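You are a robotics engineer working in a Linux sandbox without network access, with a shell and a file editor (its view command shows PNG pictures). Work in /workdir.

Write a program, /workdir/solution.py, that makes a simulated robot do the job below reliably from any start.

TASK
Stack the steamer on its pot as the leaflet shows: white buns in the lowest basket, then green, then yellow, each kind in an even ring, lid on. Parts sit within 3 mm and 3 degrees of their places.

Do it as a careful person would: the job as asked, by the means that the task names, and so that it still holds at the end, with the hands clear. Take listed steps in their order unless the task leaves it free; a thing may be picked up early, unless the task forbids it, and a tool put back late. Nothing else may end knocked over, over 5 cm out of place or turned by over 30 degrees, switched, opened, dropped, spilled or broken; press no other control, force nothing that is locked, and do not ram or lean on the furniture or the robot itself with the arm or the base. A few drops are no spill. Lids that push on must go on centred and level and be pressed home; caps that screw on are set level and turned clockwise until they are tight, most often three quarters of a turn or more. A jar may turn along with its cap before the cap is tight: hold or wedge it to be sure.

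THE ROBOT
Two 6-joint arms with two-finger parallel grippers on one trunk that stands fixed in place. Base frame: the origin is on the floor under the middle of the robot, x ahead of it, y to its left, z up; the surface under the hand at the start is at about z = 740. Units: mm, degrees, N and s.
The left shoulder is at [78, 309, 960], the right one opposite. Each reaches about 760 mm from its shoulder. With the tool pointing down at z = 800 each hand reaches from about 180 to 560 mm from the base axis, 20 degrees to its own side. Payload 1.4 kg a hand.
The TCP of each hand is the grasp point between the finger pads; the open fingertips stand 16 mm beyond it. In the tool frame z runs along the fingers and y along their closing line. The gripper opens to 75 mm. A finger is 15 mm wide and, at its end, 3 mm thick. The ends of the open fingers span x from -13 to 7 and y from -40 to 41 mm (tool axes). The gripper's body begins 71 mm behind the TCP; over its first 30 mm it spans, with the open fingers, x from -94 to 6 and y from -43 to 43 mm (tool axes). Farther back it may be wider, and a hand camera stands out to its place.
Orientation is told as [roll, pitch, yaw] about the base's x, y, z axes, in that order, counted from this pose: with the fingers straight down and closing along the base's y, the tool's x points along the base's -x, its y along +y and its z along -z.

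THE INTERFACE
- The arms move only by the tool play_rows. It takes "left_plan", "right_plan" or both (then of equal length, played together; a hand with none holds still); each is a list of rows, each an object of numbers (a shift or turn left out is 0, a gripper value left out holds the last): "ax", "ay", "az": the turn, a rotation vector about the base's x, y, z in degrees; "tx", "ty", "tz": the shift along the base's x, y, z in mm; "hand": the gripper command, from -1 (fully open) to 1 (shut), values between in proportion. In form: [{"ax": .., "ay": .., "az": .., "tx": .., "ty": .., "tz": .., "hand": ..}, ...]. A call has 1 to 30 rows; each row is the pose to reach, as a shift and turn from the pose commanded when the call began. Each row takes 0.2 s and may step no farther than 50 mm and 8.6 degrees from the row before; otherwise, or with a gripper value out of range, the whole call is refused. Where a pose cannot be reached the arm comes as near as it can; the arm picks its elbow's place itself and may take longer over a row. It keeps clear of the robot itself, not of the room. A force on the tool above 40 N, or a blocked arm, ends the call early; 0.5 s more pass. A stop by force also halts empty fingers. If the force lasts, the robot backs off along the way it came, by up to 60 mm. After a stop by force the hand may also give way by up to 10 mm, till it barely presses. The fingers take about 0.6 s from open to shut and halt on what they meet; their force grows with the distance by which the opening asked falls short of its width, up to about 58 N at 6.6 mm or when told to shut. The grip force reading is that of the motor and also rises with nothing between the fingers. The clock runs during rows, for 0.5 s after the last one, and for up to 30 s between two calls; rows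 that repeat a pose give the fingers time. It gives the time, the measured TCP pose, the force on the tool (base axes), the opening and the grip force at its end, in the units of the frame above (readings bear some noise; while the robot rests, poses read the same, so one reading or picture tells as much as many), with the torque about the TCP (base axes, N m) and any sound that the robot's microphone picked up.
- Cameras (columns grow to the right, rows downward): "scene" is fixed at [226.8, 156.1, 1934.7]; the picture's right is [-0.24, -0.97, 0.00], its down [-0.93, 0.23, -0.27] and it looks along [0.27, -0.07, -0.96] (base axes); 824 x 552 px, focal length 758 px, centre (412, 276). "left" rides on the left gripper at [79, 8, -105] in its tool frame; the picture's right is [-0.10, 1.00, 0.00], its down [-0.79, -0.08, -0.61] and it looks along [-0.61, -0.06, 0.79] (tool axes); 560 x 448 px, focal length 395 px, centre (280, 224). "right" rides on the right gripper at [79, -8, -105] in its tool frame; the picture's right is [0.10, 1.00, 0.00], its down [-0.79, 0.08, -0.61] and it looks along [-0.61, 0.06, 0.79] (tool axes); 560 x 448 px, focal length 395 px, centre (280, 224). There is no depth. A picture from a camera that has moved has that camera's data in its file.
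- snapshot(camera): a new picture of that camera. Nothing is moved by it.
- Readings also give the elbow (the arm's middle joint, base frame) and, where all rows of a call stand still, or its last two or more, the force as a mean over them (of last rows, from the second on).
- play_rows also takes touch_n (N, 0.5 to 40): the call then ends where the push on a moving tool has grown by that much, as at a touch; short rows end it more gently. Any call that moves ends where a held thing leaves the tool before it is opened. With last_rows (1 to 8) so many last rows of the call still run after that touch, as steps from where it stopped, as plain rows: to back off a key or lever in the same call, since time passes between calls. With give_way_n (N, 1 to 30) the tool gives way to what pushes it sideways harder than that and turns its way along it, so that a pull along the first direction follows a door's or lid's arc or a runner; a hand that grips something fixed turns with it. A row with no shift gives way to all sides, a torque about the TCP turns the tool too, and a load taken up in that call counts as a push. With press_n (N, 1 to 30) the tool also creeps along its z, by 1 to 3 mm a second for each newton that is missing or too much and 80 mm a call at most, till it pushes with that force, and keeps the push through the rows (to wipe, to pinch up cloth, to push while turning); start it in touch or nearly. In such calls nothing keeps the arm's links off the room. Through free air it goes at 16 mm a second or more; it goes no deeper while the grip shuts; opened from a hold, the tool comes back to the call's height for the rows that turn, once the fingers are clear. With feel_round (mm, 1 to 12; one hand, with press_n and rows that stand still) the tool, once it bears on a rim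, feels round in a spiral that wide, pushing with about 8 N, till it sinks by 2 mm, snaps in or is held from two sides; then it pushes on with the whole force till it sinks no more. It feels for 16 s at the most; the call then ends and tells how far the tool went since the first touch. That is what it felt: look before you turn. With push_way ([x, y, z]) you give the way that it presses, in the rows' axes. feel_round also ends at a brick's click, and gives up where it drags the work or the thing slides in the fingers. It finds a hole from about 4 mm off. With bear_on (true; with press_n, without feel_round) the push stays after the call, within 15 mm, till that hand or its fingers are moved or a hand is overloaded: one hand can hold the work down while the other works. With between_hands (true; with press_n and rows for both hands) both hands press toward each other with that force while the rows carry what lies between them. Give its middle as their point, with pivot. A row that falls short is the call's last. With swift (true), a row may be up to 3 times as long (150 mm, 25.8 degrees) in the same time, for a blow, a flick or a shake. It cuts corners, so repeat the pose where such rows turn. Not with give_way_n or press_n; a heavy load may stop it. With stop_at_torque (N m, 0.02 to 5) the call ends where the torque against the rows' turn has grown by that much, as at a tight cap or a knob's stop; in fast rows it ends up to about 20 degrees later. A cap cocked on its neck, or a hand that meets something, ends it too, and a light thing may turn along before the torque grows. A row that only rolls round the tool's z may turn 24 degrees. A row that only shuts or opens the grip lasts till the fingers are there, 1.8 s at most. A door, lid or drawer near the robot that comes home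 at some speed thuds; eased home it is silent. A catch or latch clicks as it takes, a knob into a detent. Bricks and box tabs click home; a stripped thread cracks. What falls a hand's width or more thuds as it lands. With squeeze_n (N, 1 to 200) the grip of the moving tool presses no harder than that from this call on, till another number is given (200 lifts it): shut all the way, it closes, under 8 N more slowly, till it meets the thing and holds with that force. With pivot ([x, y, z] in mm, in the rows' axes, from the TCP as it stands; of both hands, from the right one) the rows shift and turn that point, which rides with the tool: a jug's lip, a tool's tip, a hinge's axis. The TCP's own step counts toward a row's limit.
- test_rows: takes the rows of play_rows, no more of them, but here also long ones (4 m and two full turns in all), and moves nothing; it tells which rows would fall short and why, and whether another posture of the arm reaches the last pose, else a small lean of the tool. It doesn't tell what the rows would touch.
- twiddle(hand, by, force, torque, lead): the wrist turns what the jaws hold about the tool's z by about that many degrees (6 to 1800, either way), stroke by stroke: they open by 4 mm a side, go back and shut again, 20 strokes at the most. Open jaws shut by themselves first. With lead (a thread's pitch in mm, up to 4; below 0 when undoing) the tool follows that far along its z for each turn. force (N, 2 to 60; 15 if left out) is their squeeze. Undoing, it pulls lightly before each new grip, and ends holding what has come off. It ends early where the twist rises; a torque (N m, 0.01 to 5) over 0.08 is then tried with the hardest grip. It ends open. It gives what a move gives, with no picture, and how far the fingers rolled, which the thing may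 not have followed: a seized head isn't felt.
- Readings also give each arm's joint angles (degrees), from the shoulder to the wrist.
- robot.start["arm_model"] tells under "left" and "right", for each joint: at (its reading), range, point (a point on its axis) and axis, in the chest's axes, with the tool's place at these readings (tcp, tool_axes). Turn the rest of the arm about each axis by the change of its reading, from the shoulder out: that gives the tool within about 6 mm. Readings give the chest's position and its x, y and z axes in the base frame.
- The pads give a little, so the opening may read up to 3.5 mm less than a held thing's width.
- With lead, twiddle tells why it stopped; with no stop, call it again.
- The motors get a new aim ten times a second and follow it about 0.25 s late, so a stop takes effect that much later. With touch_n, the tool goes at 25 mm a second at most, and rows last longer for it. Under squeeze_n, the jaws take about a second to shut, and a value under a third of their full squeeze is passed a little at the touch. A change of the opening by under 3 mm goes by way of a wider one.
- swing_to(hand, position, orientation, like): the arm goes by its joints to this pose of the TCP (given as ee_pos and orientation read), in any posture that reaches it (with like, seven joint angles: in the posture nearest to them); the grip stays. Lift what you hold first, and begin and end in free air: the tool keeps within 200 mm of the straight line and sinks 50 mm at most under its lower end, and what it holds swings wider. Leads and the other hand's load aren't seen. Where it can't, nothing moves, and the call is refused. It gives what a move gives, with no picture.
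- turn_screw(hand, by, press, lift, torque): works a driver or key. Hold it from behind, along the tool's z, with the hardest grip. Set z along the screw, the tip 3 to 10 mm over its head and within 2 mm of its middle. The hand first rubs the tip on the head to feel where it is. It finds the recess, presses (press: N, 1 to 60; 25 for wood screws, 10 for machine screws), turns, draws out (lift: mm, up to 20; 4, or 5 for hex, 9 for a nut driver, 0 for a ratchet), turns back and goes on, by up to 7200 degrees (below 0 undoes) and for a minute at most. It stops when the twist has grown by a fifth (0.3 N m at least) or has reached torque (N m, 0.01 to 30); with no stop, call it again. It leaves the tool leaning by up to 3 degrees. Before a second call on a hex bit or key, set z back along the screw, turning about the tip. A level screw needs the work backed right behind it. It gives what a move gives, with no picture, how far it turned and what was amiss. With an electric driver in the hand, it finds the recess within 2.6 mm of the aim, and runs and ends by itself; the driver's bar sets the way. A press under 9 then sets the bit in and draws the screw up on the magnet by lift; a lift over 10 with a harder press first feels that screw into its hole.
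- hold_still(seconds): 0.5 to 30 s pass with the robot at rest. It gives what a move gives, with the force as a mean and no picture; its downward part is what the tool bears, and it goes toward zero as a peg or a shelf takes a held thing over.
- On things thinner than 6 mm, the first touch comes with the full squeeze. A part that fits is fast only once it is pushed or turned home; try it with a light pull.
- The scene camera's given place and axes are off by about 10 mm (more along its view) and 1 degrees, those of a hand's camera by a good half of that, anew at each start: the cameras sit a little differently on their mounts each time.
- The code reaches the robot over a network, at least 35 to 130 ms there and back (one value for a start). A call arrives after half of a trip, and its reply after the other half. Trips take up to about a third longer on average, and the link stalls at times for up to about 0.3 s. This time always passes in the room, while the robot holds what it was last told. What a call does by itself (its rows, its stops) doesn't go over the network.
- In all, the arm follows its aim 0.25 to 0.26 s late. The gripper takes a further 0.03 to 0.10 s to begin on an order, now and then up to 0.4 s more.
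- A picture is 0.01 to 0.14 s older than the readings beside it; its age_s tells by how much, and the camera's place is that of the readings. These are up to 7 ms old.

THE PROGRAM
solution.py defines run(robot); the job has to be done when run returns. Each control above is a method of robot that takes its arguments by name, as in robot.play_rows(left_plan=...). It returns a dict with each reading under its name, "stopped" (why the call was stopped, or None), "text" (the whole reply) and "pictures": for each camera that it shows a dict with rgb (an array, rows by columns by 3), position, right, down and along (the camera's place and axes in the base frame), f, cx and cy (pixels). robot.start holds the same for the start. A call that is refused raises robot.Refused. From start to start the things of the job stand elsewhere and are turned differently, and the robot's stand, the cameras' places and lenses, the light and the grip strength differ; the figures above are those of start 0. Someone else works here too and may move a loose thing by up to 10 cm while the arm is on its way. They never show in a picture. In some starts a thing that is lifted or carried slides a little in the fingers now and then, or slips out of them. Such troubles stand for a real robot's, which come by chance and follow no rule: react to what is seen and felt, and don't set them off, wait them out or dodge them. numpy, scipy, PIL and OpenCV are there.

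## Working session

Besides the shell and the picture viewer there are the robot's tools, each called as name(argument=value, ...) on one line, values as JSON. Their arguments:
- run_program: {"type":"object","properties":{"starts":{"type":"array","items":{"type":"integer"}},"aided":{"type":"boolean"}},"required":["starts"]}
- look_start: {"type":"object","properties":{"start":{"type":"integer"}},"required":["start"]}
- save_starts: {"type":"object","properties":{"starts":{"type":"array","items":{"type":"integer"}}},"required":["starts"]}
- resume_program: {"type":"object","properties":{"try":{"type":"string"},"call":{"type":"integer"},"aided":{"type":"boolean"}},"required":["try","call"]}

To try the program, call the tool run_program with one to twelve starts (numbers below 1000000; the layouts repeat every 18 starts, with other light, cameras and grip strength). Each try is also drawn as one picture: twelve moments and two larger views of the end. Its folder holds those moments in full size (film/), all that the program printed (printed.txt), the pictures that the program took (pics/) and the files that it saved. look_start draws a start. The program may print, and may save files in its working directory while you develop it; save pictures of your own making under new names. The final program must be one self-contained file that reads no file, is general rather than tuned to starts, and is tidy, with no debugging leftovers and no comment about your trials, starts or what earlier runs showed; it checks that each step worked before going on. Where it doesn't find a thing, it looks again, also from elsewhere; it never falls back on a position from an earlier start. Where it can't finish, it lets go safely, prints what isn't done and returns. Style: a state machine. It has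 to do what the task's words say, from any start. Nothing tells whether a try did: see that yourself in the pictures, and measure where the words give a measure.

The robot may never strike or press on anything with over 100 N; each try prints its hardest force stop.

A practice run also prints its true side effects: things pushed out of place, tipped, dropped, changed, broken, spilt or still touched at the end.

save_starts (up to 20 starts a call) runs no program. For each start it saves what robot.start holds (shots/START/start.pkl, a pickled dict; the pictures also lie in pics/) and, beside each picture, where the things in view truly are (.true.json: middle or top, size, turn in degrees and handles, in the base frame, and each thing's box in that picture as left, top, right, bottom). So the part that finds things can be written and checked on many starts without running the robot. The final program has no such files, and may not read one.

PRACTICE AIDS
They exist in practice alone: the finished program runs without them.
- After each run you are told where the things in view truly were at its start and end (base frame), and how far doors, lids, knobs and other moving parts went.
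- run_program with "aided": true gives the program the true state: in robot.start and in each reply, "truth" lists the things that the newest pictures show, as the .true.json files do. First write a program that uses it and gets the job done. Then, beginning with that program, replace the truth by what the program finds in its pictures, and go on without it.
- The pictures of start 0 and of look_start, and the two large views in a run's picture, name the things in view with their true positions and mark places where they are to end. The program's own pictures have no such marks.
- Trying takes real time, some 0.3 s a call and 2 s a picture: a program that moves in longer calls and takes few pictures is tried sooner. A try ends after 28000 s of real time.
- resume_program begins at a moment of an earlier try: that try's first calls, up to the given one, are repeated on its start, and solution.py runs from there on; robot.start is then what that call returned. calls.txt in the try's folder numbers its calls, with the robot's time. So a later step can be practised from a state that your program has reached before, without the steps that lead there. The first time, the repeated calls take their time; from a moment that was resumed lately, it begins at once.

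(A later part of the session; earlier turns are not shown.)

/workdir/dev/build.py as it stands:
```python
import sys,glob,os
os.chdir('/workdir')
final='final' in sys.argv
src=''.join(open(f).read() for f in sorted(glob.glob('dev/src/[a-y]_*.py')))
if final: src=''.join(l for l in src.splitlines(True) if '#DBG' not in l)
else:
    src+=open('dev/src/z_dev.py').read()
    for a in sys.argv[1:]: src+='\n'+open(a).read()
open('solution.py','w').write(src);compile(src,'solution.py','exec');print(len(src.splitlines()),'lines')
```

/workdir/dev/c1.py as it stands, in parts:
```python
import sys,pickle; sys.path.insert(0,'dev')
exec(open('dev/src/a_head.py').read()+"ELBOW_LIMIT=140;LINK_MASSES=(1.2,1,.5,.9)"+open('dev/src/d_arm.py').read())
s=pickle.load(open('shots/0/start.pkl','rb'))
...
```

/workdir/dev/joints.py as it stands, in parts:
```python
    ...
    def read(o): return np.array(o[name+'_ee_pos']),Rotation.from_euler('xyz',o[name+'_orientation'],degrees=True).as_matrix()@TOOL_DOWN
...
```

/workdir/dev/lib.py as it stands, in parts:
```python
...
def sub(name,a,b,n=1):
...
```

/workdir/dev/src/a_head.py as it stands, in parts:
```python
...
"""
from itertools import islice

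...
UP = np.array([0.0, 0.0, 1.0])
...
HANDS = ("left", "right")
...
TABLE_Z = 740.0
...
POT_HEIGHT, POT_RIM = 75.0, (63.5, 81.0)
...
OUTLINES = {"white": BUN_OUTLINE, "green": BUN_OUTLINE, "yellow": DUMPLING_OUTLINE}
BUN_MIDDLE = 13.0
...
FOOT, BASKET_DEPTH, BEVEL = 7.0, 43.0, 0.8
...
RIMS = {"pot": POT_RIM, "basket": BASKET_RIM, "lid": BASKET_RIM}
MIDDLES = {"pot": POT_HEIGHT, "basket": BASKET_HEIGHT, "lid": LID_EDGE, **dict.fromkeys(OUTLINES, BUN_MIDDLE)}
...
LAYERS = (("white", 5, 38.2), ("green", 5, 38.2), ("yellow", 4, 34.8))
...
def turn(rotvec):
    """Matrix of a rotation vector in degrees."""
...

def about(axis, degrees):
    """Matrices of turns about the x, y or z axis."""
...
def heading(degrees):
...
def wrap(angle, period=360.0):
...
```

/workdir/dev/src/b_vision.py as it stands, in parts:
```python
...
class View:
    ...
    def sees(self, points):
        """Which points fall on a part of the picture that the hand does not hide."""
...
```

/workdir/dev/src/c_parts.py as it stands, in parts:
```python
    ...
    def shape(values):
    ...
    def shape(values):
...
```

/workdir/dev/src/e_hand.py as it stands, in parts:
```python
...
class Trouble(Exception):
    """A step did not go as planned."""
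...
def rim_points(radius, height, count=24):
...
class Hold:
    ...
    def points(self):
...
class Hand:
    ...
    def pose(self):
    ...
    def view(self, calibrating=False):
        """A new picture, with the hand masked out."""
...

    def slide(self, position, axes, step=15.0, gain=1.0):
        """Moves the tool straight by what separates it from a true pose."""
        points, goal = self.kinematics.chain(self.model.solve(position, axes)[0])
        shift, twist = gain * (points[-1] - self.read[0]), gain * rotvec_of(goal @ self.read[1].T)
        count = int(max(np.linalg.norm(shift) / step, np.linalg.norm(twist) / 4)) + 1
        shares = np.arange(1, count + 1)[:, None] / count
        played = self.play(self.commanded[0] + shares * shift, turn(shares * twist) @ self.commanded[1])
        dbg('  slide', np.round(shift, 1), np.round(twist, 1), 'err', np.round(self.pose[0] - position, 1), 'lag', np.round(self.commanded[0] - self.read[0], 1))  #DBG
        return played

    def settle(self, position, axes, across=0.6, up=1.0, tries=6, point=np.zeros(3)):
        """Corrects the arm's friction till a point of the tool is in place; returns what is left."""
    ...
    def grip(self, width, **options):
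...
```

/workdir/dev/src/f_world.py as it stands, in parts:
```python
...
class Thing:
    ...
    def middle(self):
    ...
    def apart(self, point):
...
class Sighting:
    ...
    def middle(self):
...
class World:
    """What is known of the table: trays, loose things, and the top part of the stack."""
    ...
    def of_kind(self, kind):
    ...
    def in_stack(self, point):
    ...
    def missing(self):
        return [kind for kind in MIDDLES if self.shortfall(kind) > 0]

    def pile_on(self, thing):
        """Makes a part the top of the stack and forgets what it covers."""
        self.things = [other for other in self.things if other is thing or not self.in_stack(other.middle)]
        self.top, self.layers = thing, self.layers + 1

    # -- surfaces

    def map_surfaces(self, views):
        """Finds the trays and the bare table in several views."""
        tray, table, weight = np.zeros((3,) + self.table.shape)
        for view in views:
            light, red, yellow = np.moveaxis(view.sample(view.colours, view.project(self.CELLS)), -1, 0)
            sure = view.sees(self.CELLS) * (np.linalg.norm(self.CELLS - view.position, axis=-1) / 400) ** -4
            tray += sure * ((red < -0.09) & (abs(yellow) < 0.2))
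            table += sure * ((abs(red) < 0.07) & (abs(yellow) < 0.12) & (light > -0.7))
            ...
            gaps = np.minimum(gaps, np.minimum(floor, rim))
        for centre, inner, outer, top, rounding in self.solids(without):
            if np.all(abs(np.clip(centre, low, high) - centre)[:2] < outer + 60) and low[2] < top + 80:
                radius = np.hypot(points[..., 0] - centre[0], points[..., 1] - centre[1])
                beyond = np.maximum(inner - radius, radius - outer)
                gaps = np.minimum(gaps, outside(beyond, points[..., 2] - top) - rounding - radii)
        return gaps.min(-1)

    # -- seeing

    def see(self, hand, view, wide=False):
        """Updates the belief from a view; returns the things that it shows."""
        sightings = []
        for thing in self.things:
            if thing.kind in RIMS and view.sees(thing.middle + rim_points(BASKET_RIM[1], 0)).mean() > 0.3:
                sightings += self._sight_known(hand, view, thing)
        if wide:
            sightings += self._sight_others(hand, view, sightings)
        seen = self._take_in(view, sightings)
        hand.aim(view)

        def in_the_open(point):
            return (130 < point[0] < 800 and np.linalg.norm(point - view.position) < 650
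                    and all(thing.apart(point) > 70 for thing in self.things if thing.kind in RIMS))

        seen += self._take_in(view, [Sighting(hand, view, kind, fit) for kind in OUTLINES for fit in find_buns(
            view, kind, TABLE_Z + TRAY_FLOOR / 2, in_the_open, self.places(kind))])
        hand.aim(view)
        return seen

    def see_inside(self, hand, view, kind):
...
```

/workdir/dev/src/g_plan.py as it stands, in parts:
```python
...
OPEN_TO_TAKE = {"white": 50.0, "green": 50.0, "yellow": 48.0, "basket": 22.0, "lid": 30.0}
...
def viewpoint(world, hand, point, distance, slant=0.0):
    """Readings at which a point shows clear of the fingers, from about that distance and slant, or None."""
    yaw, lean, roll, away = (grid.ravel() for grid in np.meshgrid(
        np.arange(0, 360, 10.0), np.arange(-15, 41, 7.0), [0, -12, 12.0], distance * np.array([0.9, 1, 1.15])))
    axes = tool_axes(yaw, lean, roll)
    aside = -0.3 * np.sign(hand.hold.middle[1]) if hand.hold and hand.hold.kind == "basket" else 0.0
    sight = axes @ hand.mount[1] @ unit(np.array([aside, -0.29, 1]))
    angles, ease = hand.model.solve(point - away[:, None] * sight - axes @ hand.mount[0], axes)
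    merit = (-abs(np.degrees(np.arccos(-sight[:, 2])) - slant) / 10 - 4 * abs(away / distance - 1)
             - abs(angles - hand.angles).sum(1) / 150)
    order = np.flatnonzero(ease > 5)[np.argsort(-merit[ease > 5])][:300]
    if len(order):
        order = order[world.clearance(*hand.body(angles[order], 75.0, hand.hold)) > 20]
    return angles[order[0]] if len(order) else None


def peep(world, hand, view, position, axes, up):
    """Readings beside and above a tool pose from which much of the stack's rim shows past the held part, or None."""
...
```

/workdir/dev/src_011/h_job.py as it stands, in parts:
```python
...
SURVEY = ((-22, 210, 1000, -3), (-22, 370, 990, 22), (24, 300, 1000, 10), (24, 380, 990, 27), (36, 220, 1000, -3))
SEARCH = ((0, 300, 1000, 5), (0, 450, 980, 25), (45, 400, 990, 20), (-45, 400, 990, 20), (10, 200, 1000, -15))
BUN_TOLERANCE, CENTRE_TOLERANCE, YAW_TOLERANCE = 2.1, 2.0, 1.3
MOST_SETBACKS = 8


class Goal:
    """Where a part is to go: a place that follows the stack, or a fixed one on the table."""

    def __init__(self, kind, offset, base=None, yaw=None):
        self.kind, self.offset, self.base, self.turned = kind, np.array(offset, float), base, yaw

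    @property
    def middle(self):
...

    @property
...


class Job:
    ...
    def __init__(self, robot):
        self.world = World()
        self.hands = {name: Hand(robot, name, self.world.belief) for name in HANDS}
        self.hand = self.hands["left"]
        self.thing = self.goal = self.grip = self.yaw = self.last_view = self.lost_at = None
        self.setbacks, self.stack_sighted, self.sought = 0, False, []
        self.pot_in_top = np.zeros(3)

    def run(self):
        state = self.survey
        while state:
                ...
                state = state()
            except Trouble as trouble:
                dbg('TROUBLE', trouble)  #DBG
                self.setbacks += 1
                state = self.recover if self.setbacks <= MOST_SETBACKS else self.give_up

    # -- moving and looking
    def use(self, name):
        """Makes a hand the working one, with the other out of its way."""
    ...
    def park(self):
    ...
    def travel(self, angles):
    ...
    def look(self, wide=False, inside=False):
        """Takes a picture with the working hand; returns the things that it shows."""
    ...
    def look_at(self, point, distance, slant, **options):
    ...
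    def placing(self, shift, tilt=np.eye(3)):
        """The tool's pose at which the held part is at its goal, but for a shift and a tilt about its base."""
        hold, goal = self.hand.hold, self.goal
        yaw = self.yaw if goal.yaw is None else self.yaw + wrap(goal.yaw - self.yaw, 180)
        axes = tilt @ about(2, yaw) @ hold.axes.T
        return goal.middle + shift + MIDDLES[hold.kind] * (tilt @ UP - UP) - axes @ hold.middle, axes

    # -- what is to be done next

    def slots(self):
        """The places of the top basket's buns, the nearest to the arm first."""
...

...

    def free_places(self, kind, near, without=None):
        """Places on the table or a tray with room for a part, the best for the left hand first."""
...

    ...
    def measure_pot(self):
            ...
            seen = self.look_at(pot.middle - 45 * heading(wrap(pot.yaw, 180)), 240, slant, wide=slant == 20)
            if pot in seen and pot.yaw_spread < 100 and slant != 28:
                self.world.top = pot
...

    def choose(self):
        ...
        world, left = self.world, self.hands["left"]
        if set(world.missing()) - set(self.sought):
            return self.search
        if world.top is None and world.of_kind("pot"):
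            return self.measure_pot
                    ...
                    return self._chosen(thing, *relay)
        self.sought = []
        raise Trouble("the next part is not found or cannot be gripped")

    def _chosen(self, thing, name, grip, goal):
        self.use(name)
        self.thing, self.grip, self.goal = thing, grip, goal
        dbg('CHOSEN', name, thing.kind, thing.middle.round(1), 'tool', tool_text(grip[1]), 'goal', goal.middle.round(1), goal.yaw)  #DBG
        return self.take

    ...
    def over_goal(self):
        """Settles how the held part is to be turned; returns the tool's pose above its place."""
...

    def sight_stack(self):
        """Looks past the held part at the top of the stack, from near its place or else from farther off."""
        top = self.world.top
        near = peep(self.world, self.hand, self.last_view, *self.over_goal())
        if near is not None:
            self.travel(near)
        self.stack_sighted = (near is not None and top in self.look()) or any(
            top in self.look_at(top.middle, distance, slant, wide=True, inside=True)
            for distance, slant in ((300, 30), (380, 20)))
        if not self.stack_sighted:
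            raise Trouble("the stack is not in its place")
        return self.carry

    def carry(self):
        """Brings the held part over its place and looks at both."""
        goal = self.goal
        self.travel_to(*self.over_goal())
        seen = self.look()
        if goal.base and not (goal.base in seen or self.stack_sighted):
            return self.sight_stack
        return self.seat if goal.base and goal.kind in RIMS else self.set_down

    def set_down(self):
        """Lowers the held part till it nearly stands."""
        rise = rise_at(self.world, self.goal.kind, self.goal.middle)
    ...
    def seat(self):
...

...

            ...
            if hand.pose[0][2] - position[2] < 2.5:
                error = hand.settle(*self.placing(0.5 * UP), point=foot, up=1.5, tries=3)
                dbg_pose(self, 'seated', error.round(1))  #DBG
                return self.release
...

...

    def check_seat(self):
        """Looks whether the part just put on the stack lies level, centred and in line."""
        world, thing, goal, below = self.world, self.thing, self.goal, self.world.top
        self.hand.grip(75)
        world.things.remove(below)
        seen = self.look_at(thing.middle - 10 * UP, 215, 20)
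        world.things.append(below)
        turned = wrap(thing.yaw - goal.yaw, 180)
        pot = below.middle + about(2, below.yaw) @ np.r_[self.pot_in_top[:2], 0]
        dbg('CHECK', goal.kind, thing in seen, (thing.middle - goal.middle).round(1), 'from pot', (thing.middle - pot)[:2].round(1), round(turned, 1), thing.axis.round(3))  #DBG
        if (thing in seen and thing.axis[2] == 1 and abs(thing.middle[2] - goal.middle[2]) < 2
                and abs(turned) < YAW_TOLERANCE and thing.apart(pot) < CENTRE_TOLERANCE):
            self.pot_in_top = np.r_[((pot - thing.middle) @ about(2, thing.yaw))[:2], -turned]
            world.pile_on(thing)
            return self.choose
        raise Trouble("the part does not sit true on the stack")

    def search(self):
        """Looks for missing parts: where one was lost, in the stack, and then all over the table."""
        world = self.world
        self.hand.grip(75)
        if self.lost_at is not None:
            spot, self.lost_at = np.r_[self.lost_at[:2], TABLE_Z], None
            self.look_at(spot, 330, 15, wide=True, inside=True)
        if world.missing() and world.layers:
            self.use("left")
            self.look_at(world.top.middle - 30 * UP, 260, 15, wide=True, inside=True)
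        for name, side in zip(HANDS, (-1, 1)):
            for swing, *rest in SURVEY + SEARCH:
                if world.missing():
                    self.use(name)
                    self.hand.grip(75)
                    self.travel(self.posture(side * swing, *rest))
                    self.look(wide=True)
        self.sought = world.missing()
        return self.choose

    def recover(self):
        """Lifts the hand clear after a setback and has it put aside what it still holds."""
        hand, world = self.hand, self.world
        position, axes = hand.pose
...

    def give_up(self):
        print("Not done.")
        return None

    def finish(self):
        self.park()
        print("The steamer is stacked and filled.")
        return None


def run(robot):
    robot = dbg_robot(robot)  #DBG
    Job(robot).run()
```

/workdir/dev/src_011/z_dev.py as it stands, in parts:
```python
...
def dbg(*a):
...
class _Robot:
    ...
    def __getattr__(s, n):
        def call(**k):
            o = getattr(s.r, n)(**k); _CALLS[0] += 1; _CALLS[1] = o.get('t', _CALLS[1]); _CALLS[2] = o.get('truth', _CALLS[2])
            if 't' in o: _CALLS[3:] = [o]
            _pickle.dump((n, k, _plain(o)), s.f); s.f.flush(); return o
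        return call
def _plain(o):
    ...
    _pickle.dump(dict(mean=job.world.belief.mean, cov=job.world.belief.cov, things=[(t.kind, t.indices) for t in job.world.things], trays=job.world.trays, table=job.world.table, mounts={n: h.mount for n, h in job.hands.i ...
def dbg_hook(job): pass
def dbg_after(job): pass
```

View /tmp/m.png

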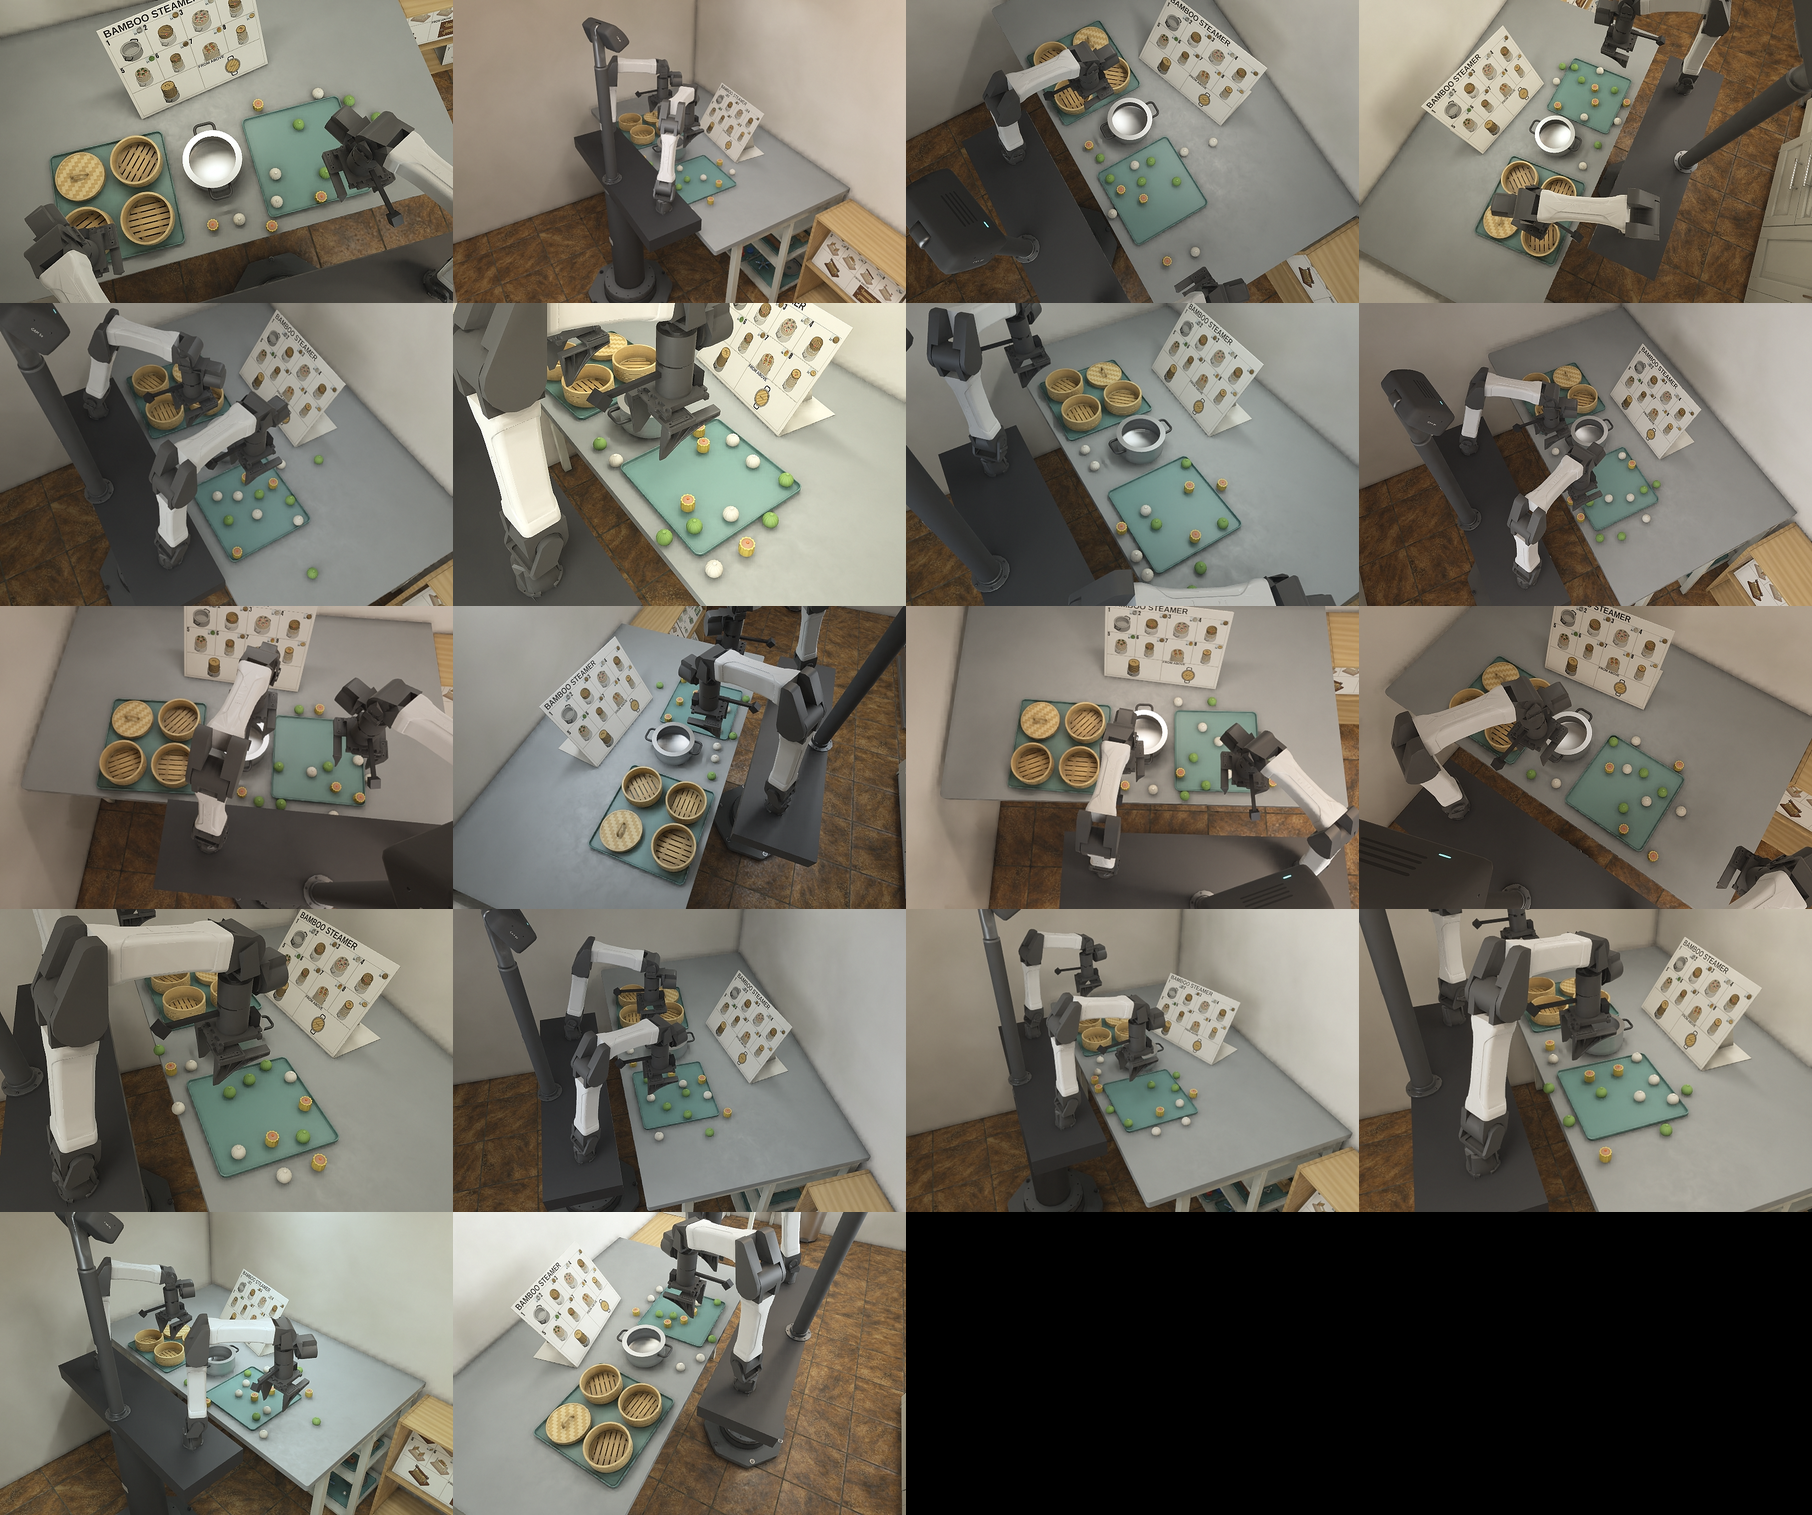

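```bash
cd /workdir; python3 - <<'E'
import sys; sys.path.insert(0,'dev')
from lib import sub
H='h_job.py'
sub(H,'''SEARCH = ((0, 300, 1000, 5), (0, 450, 980, 25), (45, 400, 990, 20), (-45, 400, 990, 20), (10, 200, 1000, -15))
BUN_TOLERANCE, CENTRE_TOLERANCE, YAW_TOLERANCE = 2.1, 2.0, 1.3
MOST_SETBACKS = 8
''','''REACH = 760.0
# A place is first held to the narrower tolerance, and to the wider one after some tries.
BUN_TOLERANCE, CENTRE_TOLERANCE, YAW_TOLERANCE = (2.2, 2.7), (1.7, 2.5), (1.5, 2.4)
MOST_SETBACKS = 25
''')
sub(H,'''        self.thing = self.goal = self.grip = self.yaw = self.last_view = self.lost_at = None
        self.setbacks, self.stack_sighted, self.sought = 0, False, []
        self.pot_in_top = np.zeros(3)
''','''        self.thing = self.goal = self.grip = self.yaw = self.last_view = self.lost_at = None
        self.setbacks, self.retries, self.sought = 0, 0, []
        self.stack_sighted, self.stack_lost = False, False
        # Both are (x, y, heading) in the frame of the stack's top part.
        self.pot_in_top, self.aim_off = np.zeros(3), np.zeros(3)
''')
sub(H,'''        self.world = World()
''','''        self.world, self.refusal = World(), robot.Refused
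''')
sub(H,'''            except Trouble as trouble:
                dbg('TROUBLE', trouble)  #DBG
                self.setbacks += 1
                state = self.recover if self.setbacks <= MOST_SETBACKS else self.give_up
''','''            except (Trouble, self.refusal) as trouble:
                dbg('TROUBLE', trouble)  #DBG
                self.setbacks, self.last_trouble = self.setbacks + 1, trouble
                state = self.recover if self.setbacks <= MOST_SETBACKS + 3 else self.give_up
''')
sub(H,'self.last_view = self.lost_at = None','self.last_view = self.lost_at = self.last_trouble = None')
sub(H,'''        yaw = self.yaw if goal.yaw is None else self.yaw + wrap(goal.yaw - self.yaw, 180)
''','''        yaw = self.yaw
        if goal.yaw is not None:
            yaw += wrap(goal.yaw - yaw, 180) + self.aim_off[2]
            shift = shift + about(2, goal.base.yaw) @ np.r_[self.aim_off[:2], 0]
''')
s=open('dev/src/h_job.py').read()
i,j=s.index('    def slots(self):'),s.index('    def free_places')
s=s[:i]+'''    def tolerance(self, limits):
        return np.interp(self.retries, (0, 3), limits)

    def slots(self, share=0.5):
        """The places of the top basket's buns, that share of the way from its own frame to the pot's."""
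        top = self.world.top
        kind, count, radius = LAYERS[self.world.layers - 1]
        x, y, turned = share * self.pot_in_top
        far = turned - 180 * round(top.yaw / 180)
        return [Goal(kind, radius * heading(far + 360 * k / count) + [x, y, BUN_MIDDLE - BASKET_DEPTH], top)
                for k in range(count)]

    def next_goal(self):
        """The first place that is not filled yet and the things that may fill it."""
        world = self.world
        if world.layers:
            slots = self.slots()
            buns = world.of_kind(slots[0].kind)
            ends = np.array([[slot.middle for slot in self.slots(share)] for share in (0, 1)])
            filling = np.array([bun.apart(ends).max(0) < self.tolerance(BUN_TOLERANCE) and bun.upright
                                for bun in buns] if False else
                               [(bun.apart(ends).max(0) < self.tolerance(BUN_TOLERANCE)) for bun in buns]).reshape(-1, len(slots))
            astray = [bun for bun, fills in zip(buns, filling) if not fills.any()]
            inside = [bun for bun in astray if world.in_stack(bun.middle)]
            empty = [slot for slot, filled in zip(slots, filling.T) if not filled.any()]
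            if inside and empty:
                return min(empty, key=lambda slot: inside[0].apart(slot.middle)), inside[:1]
            if empty:
                shoulder = self.hands["left"].kinematics.base
                return min(empty, key=lambda slot: np.linalg.norm(slot.middle - shoulder)), astray
        kind = "basket" if world.layers < len(LAYERS) else "lid"
        offset = np.r_[np.clip(self.pot_in_top[:2], -0.8, 0.8), MIDDLES[kind] - FOOT]
        goal = Goal(kind, offset, world.top, 0.75 * self.pot_in_top[2])
        return goal, [thing for thing in world.of_kind(kind) if world.in_stack(thing.middle)] or world.of_kind(kind)

'''+s[j:]
s=s.replace('''            filling = np.array([bun.apart(ends).max(0) < self.tolerance(BUN_TOLERANCE) and bun.upright
                                for bun in buns] if False else
                               [(bun.apart(ends).max(0) < self.tolerance(BUN_TOLERANCE)) for bun in buns]).reshape(-1, len(slots))
''','''            misses = np.reshape([bun.apart(ends).max(0) for bun in buns], (-1, len(slots)))
            filling = misses < self.tolerance(BUN_TOLERANCE)
''')
i,j=s.index('    def sight_stack(self):'),s.index('    def carry(self):')
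s=s[:i]+'''    def sight_stack(self):
        """Looks past the held part at the top of the stack, from near its place or else from farther off."""
        for up in (0, 100):
            angles = peep(self.world, self.hand, self.last_view, *self.over_goal(), up)
            if angles is not None:
                self.travel(angles)
                if self.world.top in self.look(wide=up > 0, inside=up > 0):
                    self.stack_sighted = True
                    return self.carry
        self.stack_lost = True
        raise Trouble("the stack is not in its place")

    def find_stack(self):
        """Looks for the top of the stack with an empty hand."""
        top = self.world.top
        self.use("left")
        self.hand.grip(75)
        for distance, slant in ((260, 15), (340, 25), (400, 35)):
            if top in self.look_at(top.middle, distance, slant, wide=True, inside=True):
                self.stack_lost = False
                return self.choose
        raise Trouble("the stack does not show")

'''+s[j:]
i,j=s.index('    def check_seat(self):'),s.index('    def recover(self):')
s=s[:i]+'''    def check_seat(self):
        """Looks whether the part just put on the stack lies level, centred and in line."""
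        world, thing, goal, below = self.world, self.thing, self.goal, self.world.top
        self.hand.grip(75)
        with world.leaving_out(below):
            seen = any(thing in self.look_at(thing.middle - 10 * UP, distance, slant, wide=slant > 25)
                       and thing.yaw_spread < 1 for distance, slant in ((215, 20), (250, 10), (300, 30)))
        turned = wrap(thing.yaw - below.yaw - self.pot_in_top[2], 180)
        pot = below.middle + about(2, below.yaw) @ np.r_[self.pot_in_top[:2], 0]
        dbg('CHECK', goal.kind, seen, (thing.middle - goal.middle).round(1), 'from pot', (thing.middle - pot)[:2].round(1), round(turned, 1), thing.axis.round(3))  #DBG
        if not (seen and thing.axis[2] == 1 and abs(thing.middle[2] - goal.middle[2]) < 2.5
                and thing.apart(goal.middle) < 5):
            raise Trouble("the part does not sit in the rim")
        if abs(turned) > self.tolerance(YAW_TOLERANCE) or thing.apart(pot) > self.tolerance(CENTRE_TOLERANCE):
            miss = np.r_[((thing.middle - goal.middle) @ about(2, below.yaw))[:2], wrap(thing.yaw - goal.yaw, 180)]
            self.aim_off = np.clip(self.aim_off - 0.6 * miss, -1.5, 1.5)
            self.retries += 1
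            raise Trouble("the part does not sit true on the stack")
        self.pot_in_top = np.r_[((pot - thing.middle) @ about(2, thing.yaw))[:2], -turned]
        self.aim_off, self.retries = np.zeros(3), 0
        world.pile_on(thing)
        return self.choose

    def search(self):
        """Looks for missing parts: in the stack, and then over the table, from where one was lost."""
        world = self.world
        spots = world.CELLS[::10, ::10].reshape(-1, 3)
        away = np.stack([np.linalg.norm((spots - self.hands[name].kinematics.base)[:, :2], axis=1) for name in HANDS])
        left_over = (away.min(0) < REACH) & (spots[:, 0] > 170)
        if world.layers:
            self.use("left")
            self.hand.grip(75)
            self.look_at(world.top.middle - 30 * UP, 260, 15, wide=True, inside=True)
        near = self.hand.pose[0] if self.lost_at is None else self.lost_at
        while world.missing() and left_over.any():
            other_hand = away[HANDS.index(self.hand.name)] > 600
            index = np.argmin(np.linalg.norm(spots - near, axis=1) + 150 * other_hand + 9999 * ~left_over)
            self.use(HANDS[np.argmin(away[:, index])] if other_hand[index] else self.hand.name)
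            self.hand.grip(75)
            angles = viewpoint(world, self.hand, spots[index], 340, 15)
            if angles is not None:
                self.travel(angles)
                self.look(wide=any(kind in RIMS for kind in world.missing()))
                left_over &= ~world.shows(self.last_view, spots)
            left_over &= np.linalg.norm(spots - spots[index], axis=1) > 60
        self.sought, self.lost_at = world.missing(), None
        return self.choose

'''+s[j:]
i,j=s.index('    def give_up(self):'),s.index('    def finish(self):')
s=s[:i]+'''    def give_up(self):
        """Lets go of what is held on whatever lies under it, and tells what is left to do."""
        hand, world = self.hand, self.world
        with suppress(Trouble, self.refusal):
            position, axes = hand.pose
            if hand.hold:
                lowest = (position + hand.hold.points() @ axes.T)[:, 2].min()
                hand.slide(position + (TABLE_Z - lowest) * UP, axes, 5, touch_n=8)
                hand.grip(OPEN_TO_TAKE[hand.hold.kind])
                hand.hold = None
                hand.slide(hand.pose[0] + 50 * UP, axes)
            self.park()
        steps = [step for kind, _, _ in LAYERS for step in (f"the basket for the {kind} buns", f"the {kind} buns")]
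        done = max(2 * world.layers - 1, 0)
        print(f"Not done: {', '.join(steps[done:] + ['the lid'])}. Last trouble: {self.last_trouble}.")
        return None

'''+s[j:]
open('dev/src/h_job.py','w').write(s)
sub('a_head.py','from itertools import islice','from contextlib import contextmanager, suppress\nfrom itertools import islice')
sub(H,'''        if set(world.missing()) - set(self.sought):
            return self.search
''','''        if self.setbacks > MOST_SETBACKS:
            return self.give_up
        if self.stack_lost:
            return self.find_stack
        if set(world.missing()) - set(self.sought):
            return self.search
''')
sub(H,'''        self.sought = []
        raise Trouble("the next part is not found or cannot be gripped")
''','''        world.things = [thing for thing in world.things if thing not in things]
        self.sought = []
        raise Trouble("the next part is not found or cannot be gripped")
''')
sub(H,'''        self.thing, self.grip, self.goal = thing, grip, goal
''','''        self.thing, self.grip, self.goal = thing, grip, goal
        self.retries += thing.kind in OUTLINES and self.world.in_stack(thing.middle)
''')
sub(H,'''                error = hand.settle(*self.placing(0.5 * UP), point=foot, up=1.5, tries=3)
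''','''                error = hand.settle(*self.placing(2 * UP), point=foot, across=0.45, up=1.2, tries=5)
''')
sub(H,'''            if pot in seen and pot.yaw_spread < 100 and slant != 28:''','''            if pot in seen and pot.yaw_spread < 1 and slant != 28:''')
sub('e_hand.py','def slide(self, position, axes, step=15.0, gain=1.0):','def slide(self, position, axes, step=15.0, gain=1.0, **options):')
sub('e_hand.py','turn(shares * twist) @ self.commanded[1])\n','turn(shares * twist) @ self.commanded[1], **options)\n')
sub('f_world.py','''    # -- surfaces
''','''    @contextmanager
    def leaving_out(self, thing):
        """Has the pictures not matched with a thing that may be covered."""
        self.things.remove(thing)
        try:
            yield
        finally:
            self.things.append(thing)

    # -- surfaces
''')
sub('f_world.py','''    # -- seeing
''','''    # -- seeing

    def hidden(self, eyes, points):
        """Whether the stack stands between eyes and points beside it."""
        if self.top is None:
            return np.zeros(np.broadcast(eyes, points).shape[:-1], bool)
        line = points + np.linspace(0, 1, 30)[:, None, None] * (eyes - points)
        blocked = (self.top.apart(line) < POT_RIM[1] + 10) & (line[..., 2] < self.top.middle[2])
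        return blocked.any(0) & (self.top.apart(points) > POT_RIM[1] + 10)

    def shows(self, view, points):
        """Whether a view would show buns at these points well."""
        whole = view.sees(points[:, None] + rim_points(25, 0, 6)).all(1)
        return whole & (np.linalg.norm(points - view.position, axis=1) < 450) & ~self.hidden(view.position, points)
''')
sub('g_plan.py','''             - abs(angles - hand.angles).sum(1) / 150)''','''             - abs(angles - hand.angles).sum(1) / 150 - 9 * world.hidden(point - away[:, None] * sight, point))''')
E
python3 dev/build.py
```

```text
2044 lines
```

```bash
cd /workdir; python3 - <<'E'
import sys; sys.path.insert(0,'dev')
from lib import sub
H='h_job.py'
sub(H,'MOST_SETBACKS = 25\n','MOST_SETBACKS, MOST_TAKES = 25, 65\n')
sub(H,'self.setbacks, self.retries, self.sought = 0, 0, []','self.setbacks, self.takes, self.bun_retries, self.seat_retries, self.sought = 0, 0, 0, 0, []')
sub(H,'''    def tolerance(self, limits):
        return np.interp(self.retries, (0, 3), limits)

''','')
sub(H,'self.tolerance(BUN_TOLERANCE)','widened(BUN_TOLERANCE, self.bun_retries)')
sub(H,'''        if abs(turned) > self.tolerance(YAW_TOLERANCE) or thing.apart(pot) > self.tolerance(CENTRE_TOLERANCE):''','''        if (abs(turned) > widened(YAW_TOLERANCE, self.seat_retries)
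                or thing.apart(pot) > widened(CENTRE_TOLERANCE, self.seat_retries)):''')
sub(H,'self.retries += 1','self.seat_retries += 1')
sub(H,'self.aim_off, self.retries = np.zeros(3), 0','self.aim_off, self.bun_retries, self.seat_retries = np.zeros(3), 0, 0')
sub(H,'        self.retries += thing.kind','        self.takes += 1\n        self.bun_retries += thing.kind')
sub(H,'if self.setbacks > MOST_SETBACKS:','if self.setbacks > MOST_SETBACKS or self.takes > MOST_TAKES:')
sub(H,'''class Goal:''','''def widened(tolerance, retries):
    return np.interp(retries, (0, 3), tolerance)


class Goal:''')
sub('z_dev.py',"def dbg_hook(job): pass","""def dbg_hook(job): pass""")
E
python3 dev/build.py; time python3 dev/replay.py runs/011_start11 130 | cut -c1-200 | grep -v slide | tail -70
```

```text
2047 lines
[172 167 31] CUT left None t: 166.7
left_ee_pos: [591.7, -11.1, 805.2]
left_orientation: [2.0, -40.4, -7.2]
left_wrist_force: [-0.2, 0.3, 0.0]
left_moment: [0.0, 0.01, -0.03]
left_gripper_width: 50.5
left_gripper_force: 0.1
left_joint angles: [33.9, 65.4, 0.0, 49.9, 28.3, 108.9, 21.2]
left_elbow: [274.7, 154.5, 1071.3]
right_ 305.06789140383046
[172 167 31] TROUBLE the arm was stopped on its way
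[172 167 31] STATE recover
[173 167 31] STATE choose
[173 167 32] CHOSEN left white [471.4 192.1 930.6] tool (30 10 -7) goal [479.4 223.5 832.1] None
[173 167 32] STATE take
[175 167 32] CUT left None t: 166.7
left_ee_pos: [591.7, -11.1, 805.2]
left_orientation: [2.0, -40.4, -7.2]
left_wrist_force: [-0.2, 0.3, 0.0]
left_moment: [0.0, 0.01, -0.03]
left_gripper_width: 50.5
left_gripper_force: 0.1
left_joint angles: [33.9, 65.4, 0.0, 49.9, 28.3, 108.9, 21.2]
left_elbow: [274.7, 154.5, 1071.3]
right_ 304.83571335873984
[175 167 32] TROUBLE the arm was stopped on its way
[175 167 32] STATE recover
[176 167 32] STATE choose
[176 167 32] CHOSEN left white [471.4 192.1 930.6] tool (66 -0 -7) goal [479.4 223.5 832.1] None
[176 167 32] STATE take
[178 167 32] CUT left None t: 166.7
left_ee_pos: [591.7, -11.1, 805.2]
left_orientation: [2.0, -40.4, -7.2]
left_wrist_force: [-0.2, 0.3, 0.0]
left_moment: [0.0, 0.01, -0.03]
left_gripper_width: 50.5
left_gripper_force: 0.1
left_joint angles: [33.9, 65.4, 0.0, 49.9, 28.3, 108.9, 21.2]
left_elbow: [274.7, 154.5, 1071.3]
right_ 303.76479672831783
[178 167 32] TROUBLE the arm was stopped on its way
[178 167 32] STATE recover
[179 167 32] STATE choose
[179 167 33] CHOSEN left white [471.4 192.1 930.6] tool (-12 45 0) goal [479.4 223.5 832.1] None
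[179 167 33] STATE take
[181 167 33] CUT left None t: 166.7
left_ee_pos: [591.7, -11.1, 805.2]
left_orientation: [2.0, -40.4, -7.2]
left_wrist_force: [-0.2, 0.3, 0.0]
left_moment: [0.0, 0.01, -0.03]
left_gripper_width: 50.5
left_gripper_force: 0.1
left_joint angles: [33.9, 65.4, 0.0, 49.9, 28.3, 108.9, 21.2]
left_elbow: [274.7, 154.5, 1071.3]
right_ 303.82109502748443
[181 167 33] TROUBLE the arm was stopped on its way
[181 167 33] STATE recover
[182 167 33] STATE choose
[182 167 33] STATE give_up
[183 167 33] CUT left None t: 166.7
left_ee_pos: [591.7, -11.1, 805.2]
left_orientation: [2.0, -40.4, -7.2]
left_wrist_force: [-0.2, 0.3, 0.0]
left_moment: [0.0, 0.01, -0.03]
left_gripper_width: 50.5
left_gripper_force: 0.1
left_joint angles: [33.9, 65.4, 0.0, 49.9, 28.3, 108.9, 21.2]
left_elbow: [274.7, 154.5, 1071.3]
right_ 534.0588343910213

real	0m32.902s
user	0m32.315s
sys	0m0.455s
```

```bash
cd /workdir; python3 - <<'E'
import sys; sys.path.insert(0,'dev')
from lib import sub
H='h_job.py'
sub(H,'''            except (Trouble, self.refusal) as trouble:
                dbg('TROUBLE', trouble)  #DBG
''','''            except (Trouble, self.refusal, ValueError) as trouble:
                dbg('TROUBLE', trouble, '' if isinstance(trouble, Trouble) else __import__('traceback').format_exc())  #DBG
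''')
sub('z_dev.py',"""            if 't' in o: _CALLS[3:] = [o]
""","""            if 't' in o: _CALLS[3:] = [o]
            if o.get('sound') or 'ound' in o.get('text', ''): dbg('SOUND', [l for l in o['text'].splitlines() if 'ound' in l])
""")
E
python3 dev/build.py
```

```text
2048 lines
```

run_program(starts=[7,8], aided=true)

```text
start 7: the program ran to its end; ended at 1039 s after 728 calls; force stops 0; side effects: none; picture: runs/012_start7/film.png
truly, at the start (base frame, mm): steamer pot middle [553.0, 183.0, 777.0], turned -88.0 degrees; bamboo basket middle [457.0, 385.0, 771.0], turned -90.0 degrees; pork bun middle [390.0, 191.0, 754.0], turned -165.0 degrees; pork bun middle [581.0, -263.0, 754.0], turned -159.0 degrees; pork bun middle [569.0, -155.0, 758.0], turned -161.0 degrees; pork bun middle [488.0, -118.0, 758.0], turned -89.0 degrees; pork bun middle [640.0, 36.0, 758.0], turned -81.0 degrees; bamboo basket middle [457.0, 551.0, 771.0], turned -65.0 degrees; spinach bun middle [410.0, -98.0, 758.0], turned 133.0 degrees; spinach bun middle [376.0, -250.0, 754.0], turned -143.0 degrees; spinach bun middle [455.0, -283.0, 754.0], turned 147.0 degrees; spinach bun middle [701.0, -150.0, 754.0], turned 177.0 degrees; spinach bun middle [638.0, -149.0, 758.0], turned -147.0 degrees; bamboo basket middle [623.0, 385.0, 771.0], turned -40.0 degrees; open dumpling middle [653.0, -24.0, 759.0], turned -121.0 degrees; open dumpling middle [344.0, -57.0, 755.0], turned 164.0 degrees
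truly, at the end (base frame, mm): steamer pot middle [553.0, 183.0, 777.0], turned -88.0 degrees; bamboo basket middle [553.0, 182.0, 835.0], turned -88.0 degrees; bamboo basket middle [553.0, 183.0, 882.0], turned -88.0 degrees; bamboo basket middle [553.0, 183.0, 929.0], turned -88.0 degrees; bamboo lid middle [554.0, 182.0, 975.0], turned -88.0 degrees; parts tray middle [540.0, 468.0, 746.0], turned -90.0 degrees
The steamer is stacked and filled.

start 8: the program ran to its end; ended at 498 s after 334 calls; force stops 0; side effects: none; picture: runs/012_start8/film.png
truly, at the start (base frame, mm): steamer pot middle [398.0, 232.0, 777.0], turned -89.0 degrees; bamboo basket middle [294.0, 448.0, 771.0], turned -88.0 degrees; pork bun middle [316.0, -188.0, 754.0], turned 127.0 degrees; pork bun middle [182.0, -69.0, 754.0], turned -42.0 degrees; pork bun middle [473.0, -90.0, 758.0], turned 122.0 degrees; pork bun middle [321.0, 1.0, 758.0], turned -170.0 degrees; pork bun middle [376.0, -151.0, 758.0], turned 149.0 degrees; bamboo basket middle [288.0, 614.0, 771.0], turned -63.0 degrees; spinach bun middle [205.0, 96.0, 754.0], turned -145.0 degrees; spinach bun middle [208.0, 166.0, 754.0], turned 109.0 degrees; spinach bun middle [552.0, 46.0, 754.0], turned 156.0 degrees; spinach bun middle [345.0, -52.0, 758.0], turned 18.0 degrees; spinach bun middle [329.0, 109.0, 758.0], turned 134.0 degrees; bamboo basket middle [460.0, 454.0, 771.0], turned -38.0 degrees; open dumpling middle [246.0, -147.0, 759.0], turned -166.0 degrees; open dumpling middle [230.0, 223.0, 755.0], turned 164.0 degrees
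truly, at the end (base frame, mm): steamer pot middle [398.0, 232.0, 777.0], turned -89.0 degrees; bamboo basket middle [294.0, 448.0, 771.0], turned -88.0 degrees; pork bun middle [316.0, -188.0, 754.0], turned 127.0 degrees; pork bun middle [182.0, -69.0, 754.0], turned -42.0 degrees; pork bun middle [473.0, -90.0, 758.0], turned 122.0 degrees; pork bun middle [321.0, 1.0, 758.0], turned -170.0 degrees; pork bun middle [376.0, -151.0, 758.0], turned 149.0 degrees; bamboo basket middle [288.0, 614.0, 771.0], turned -63.0 degrees; spinach bun middle [205.0, 96.0, 754.0], turned -145.0 degrees; spinach bun middle [208.0, 166.0, 754.0], turned 109.0 degrees; spinach bun middle [552.0, 46.0, 754.0], turned 156.0 degrees; spinach bun middle [345.0, -52.0, 758.0], turned 18.0 degrees; spinach bun middle [329.0, 109.0, 758.0], turned 134.0 degrees; bamboo basket middle [460.0, 454.0, 771.0], turned -38.0 degrees; open dumpling middle [246.0, -147.0, 759.0], turned -166.0 degrees; open dumpling middle [230.0, 223.0, 755.0], turned 164.0 degrees
Not done: the basket for the white buns, the white buns, the basket for the green buns, the green buns, the basket for the yellow buns, the yellow buns, the lid. Last trouble: the pot and its handles do not show.
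```

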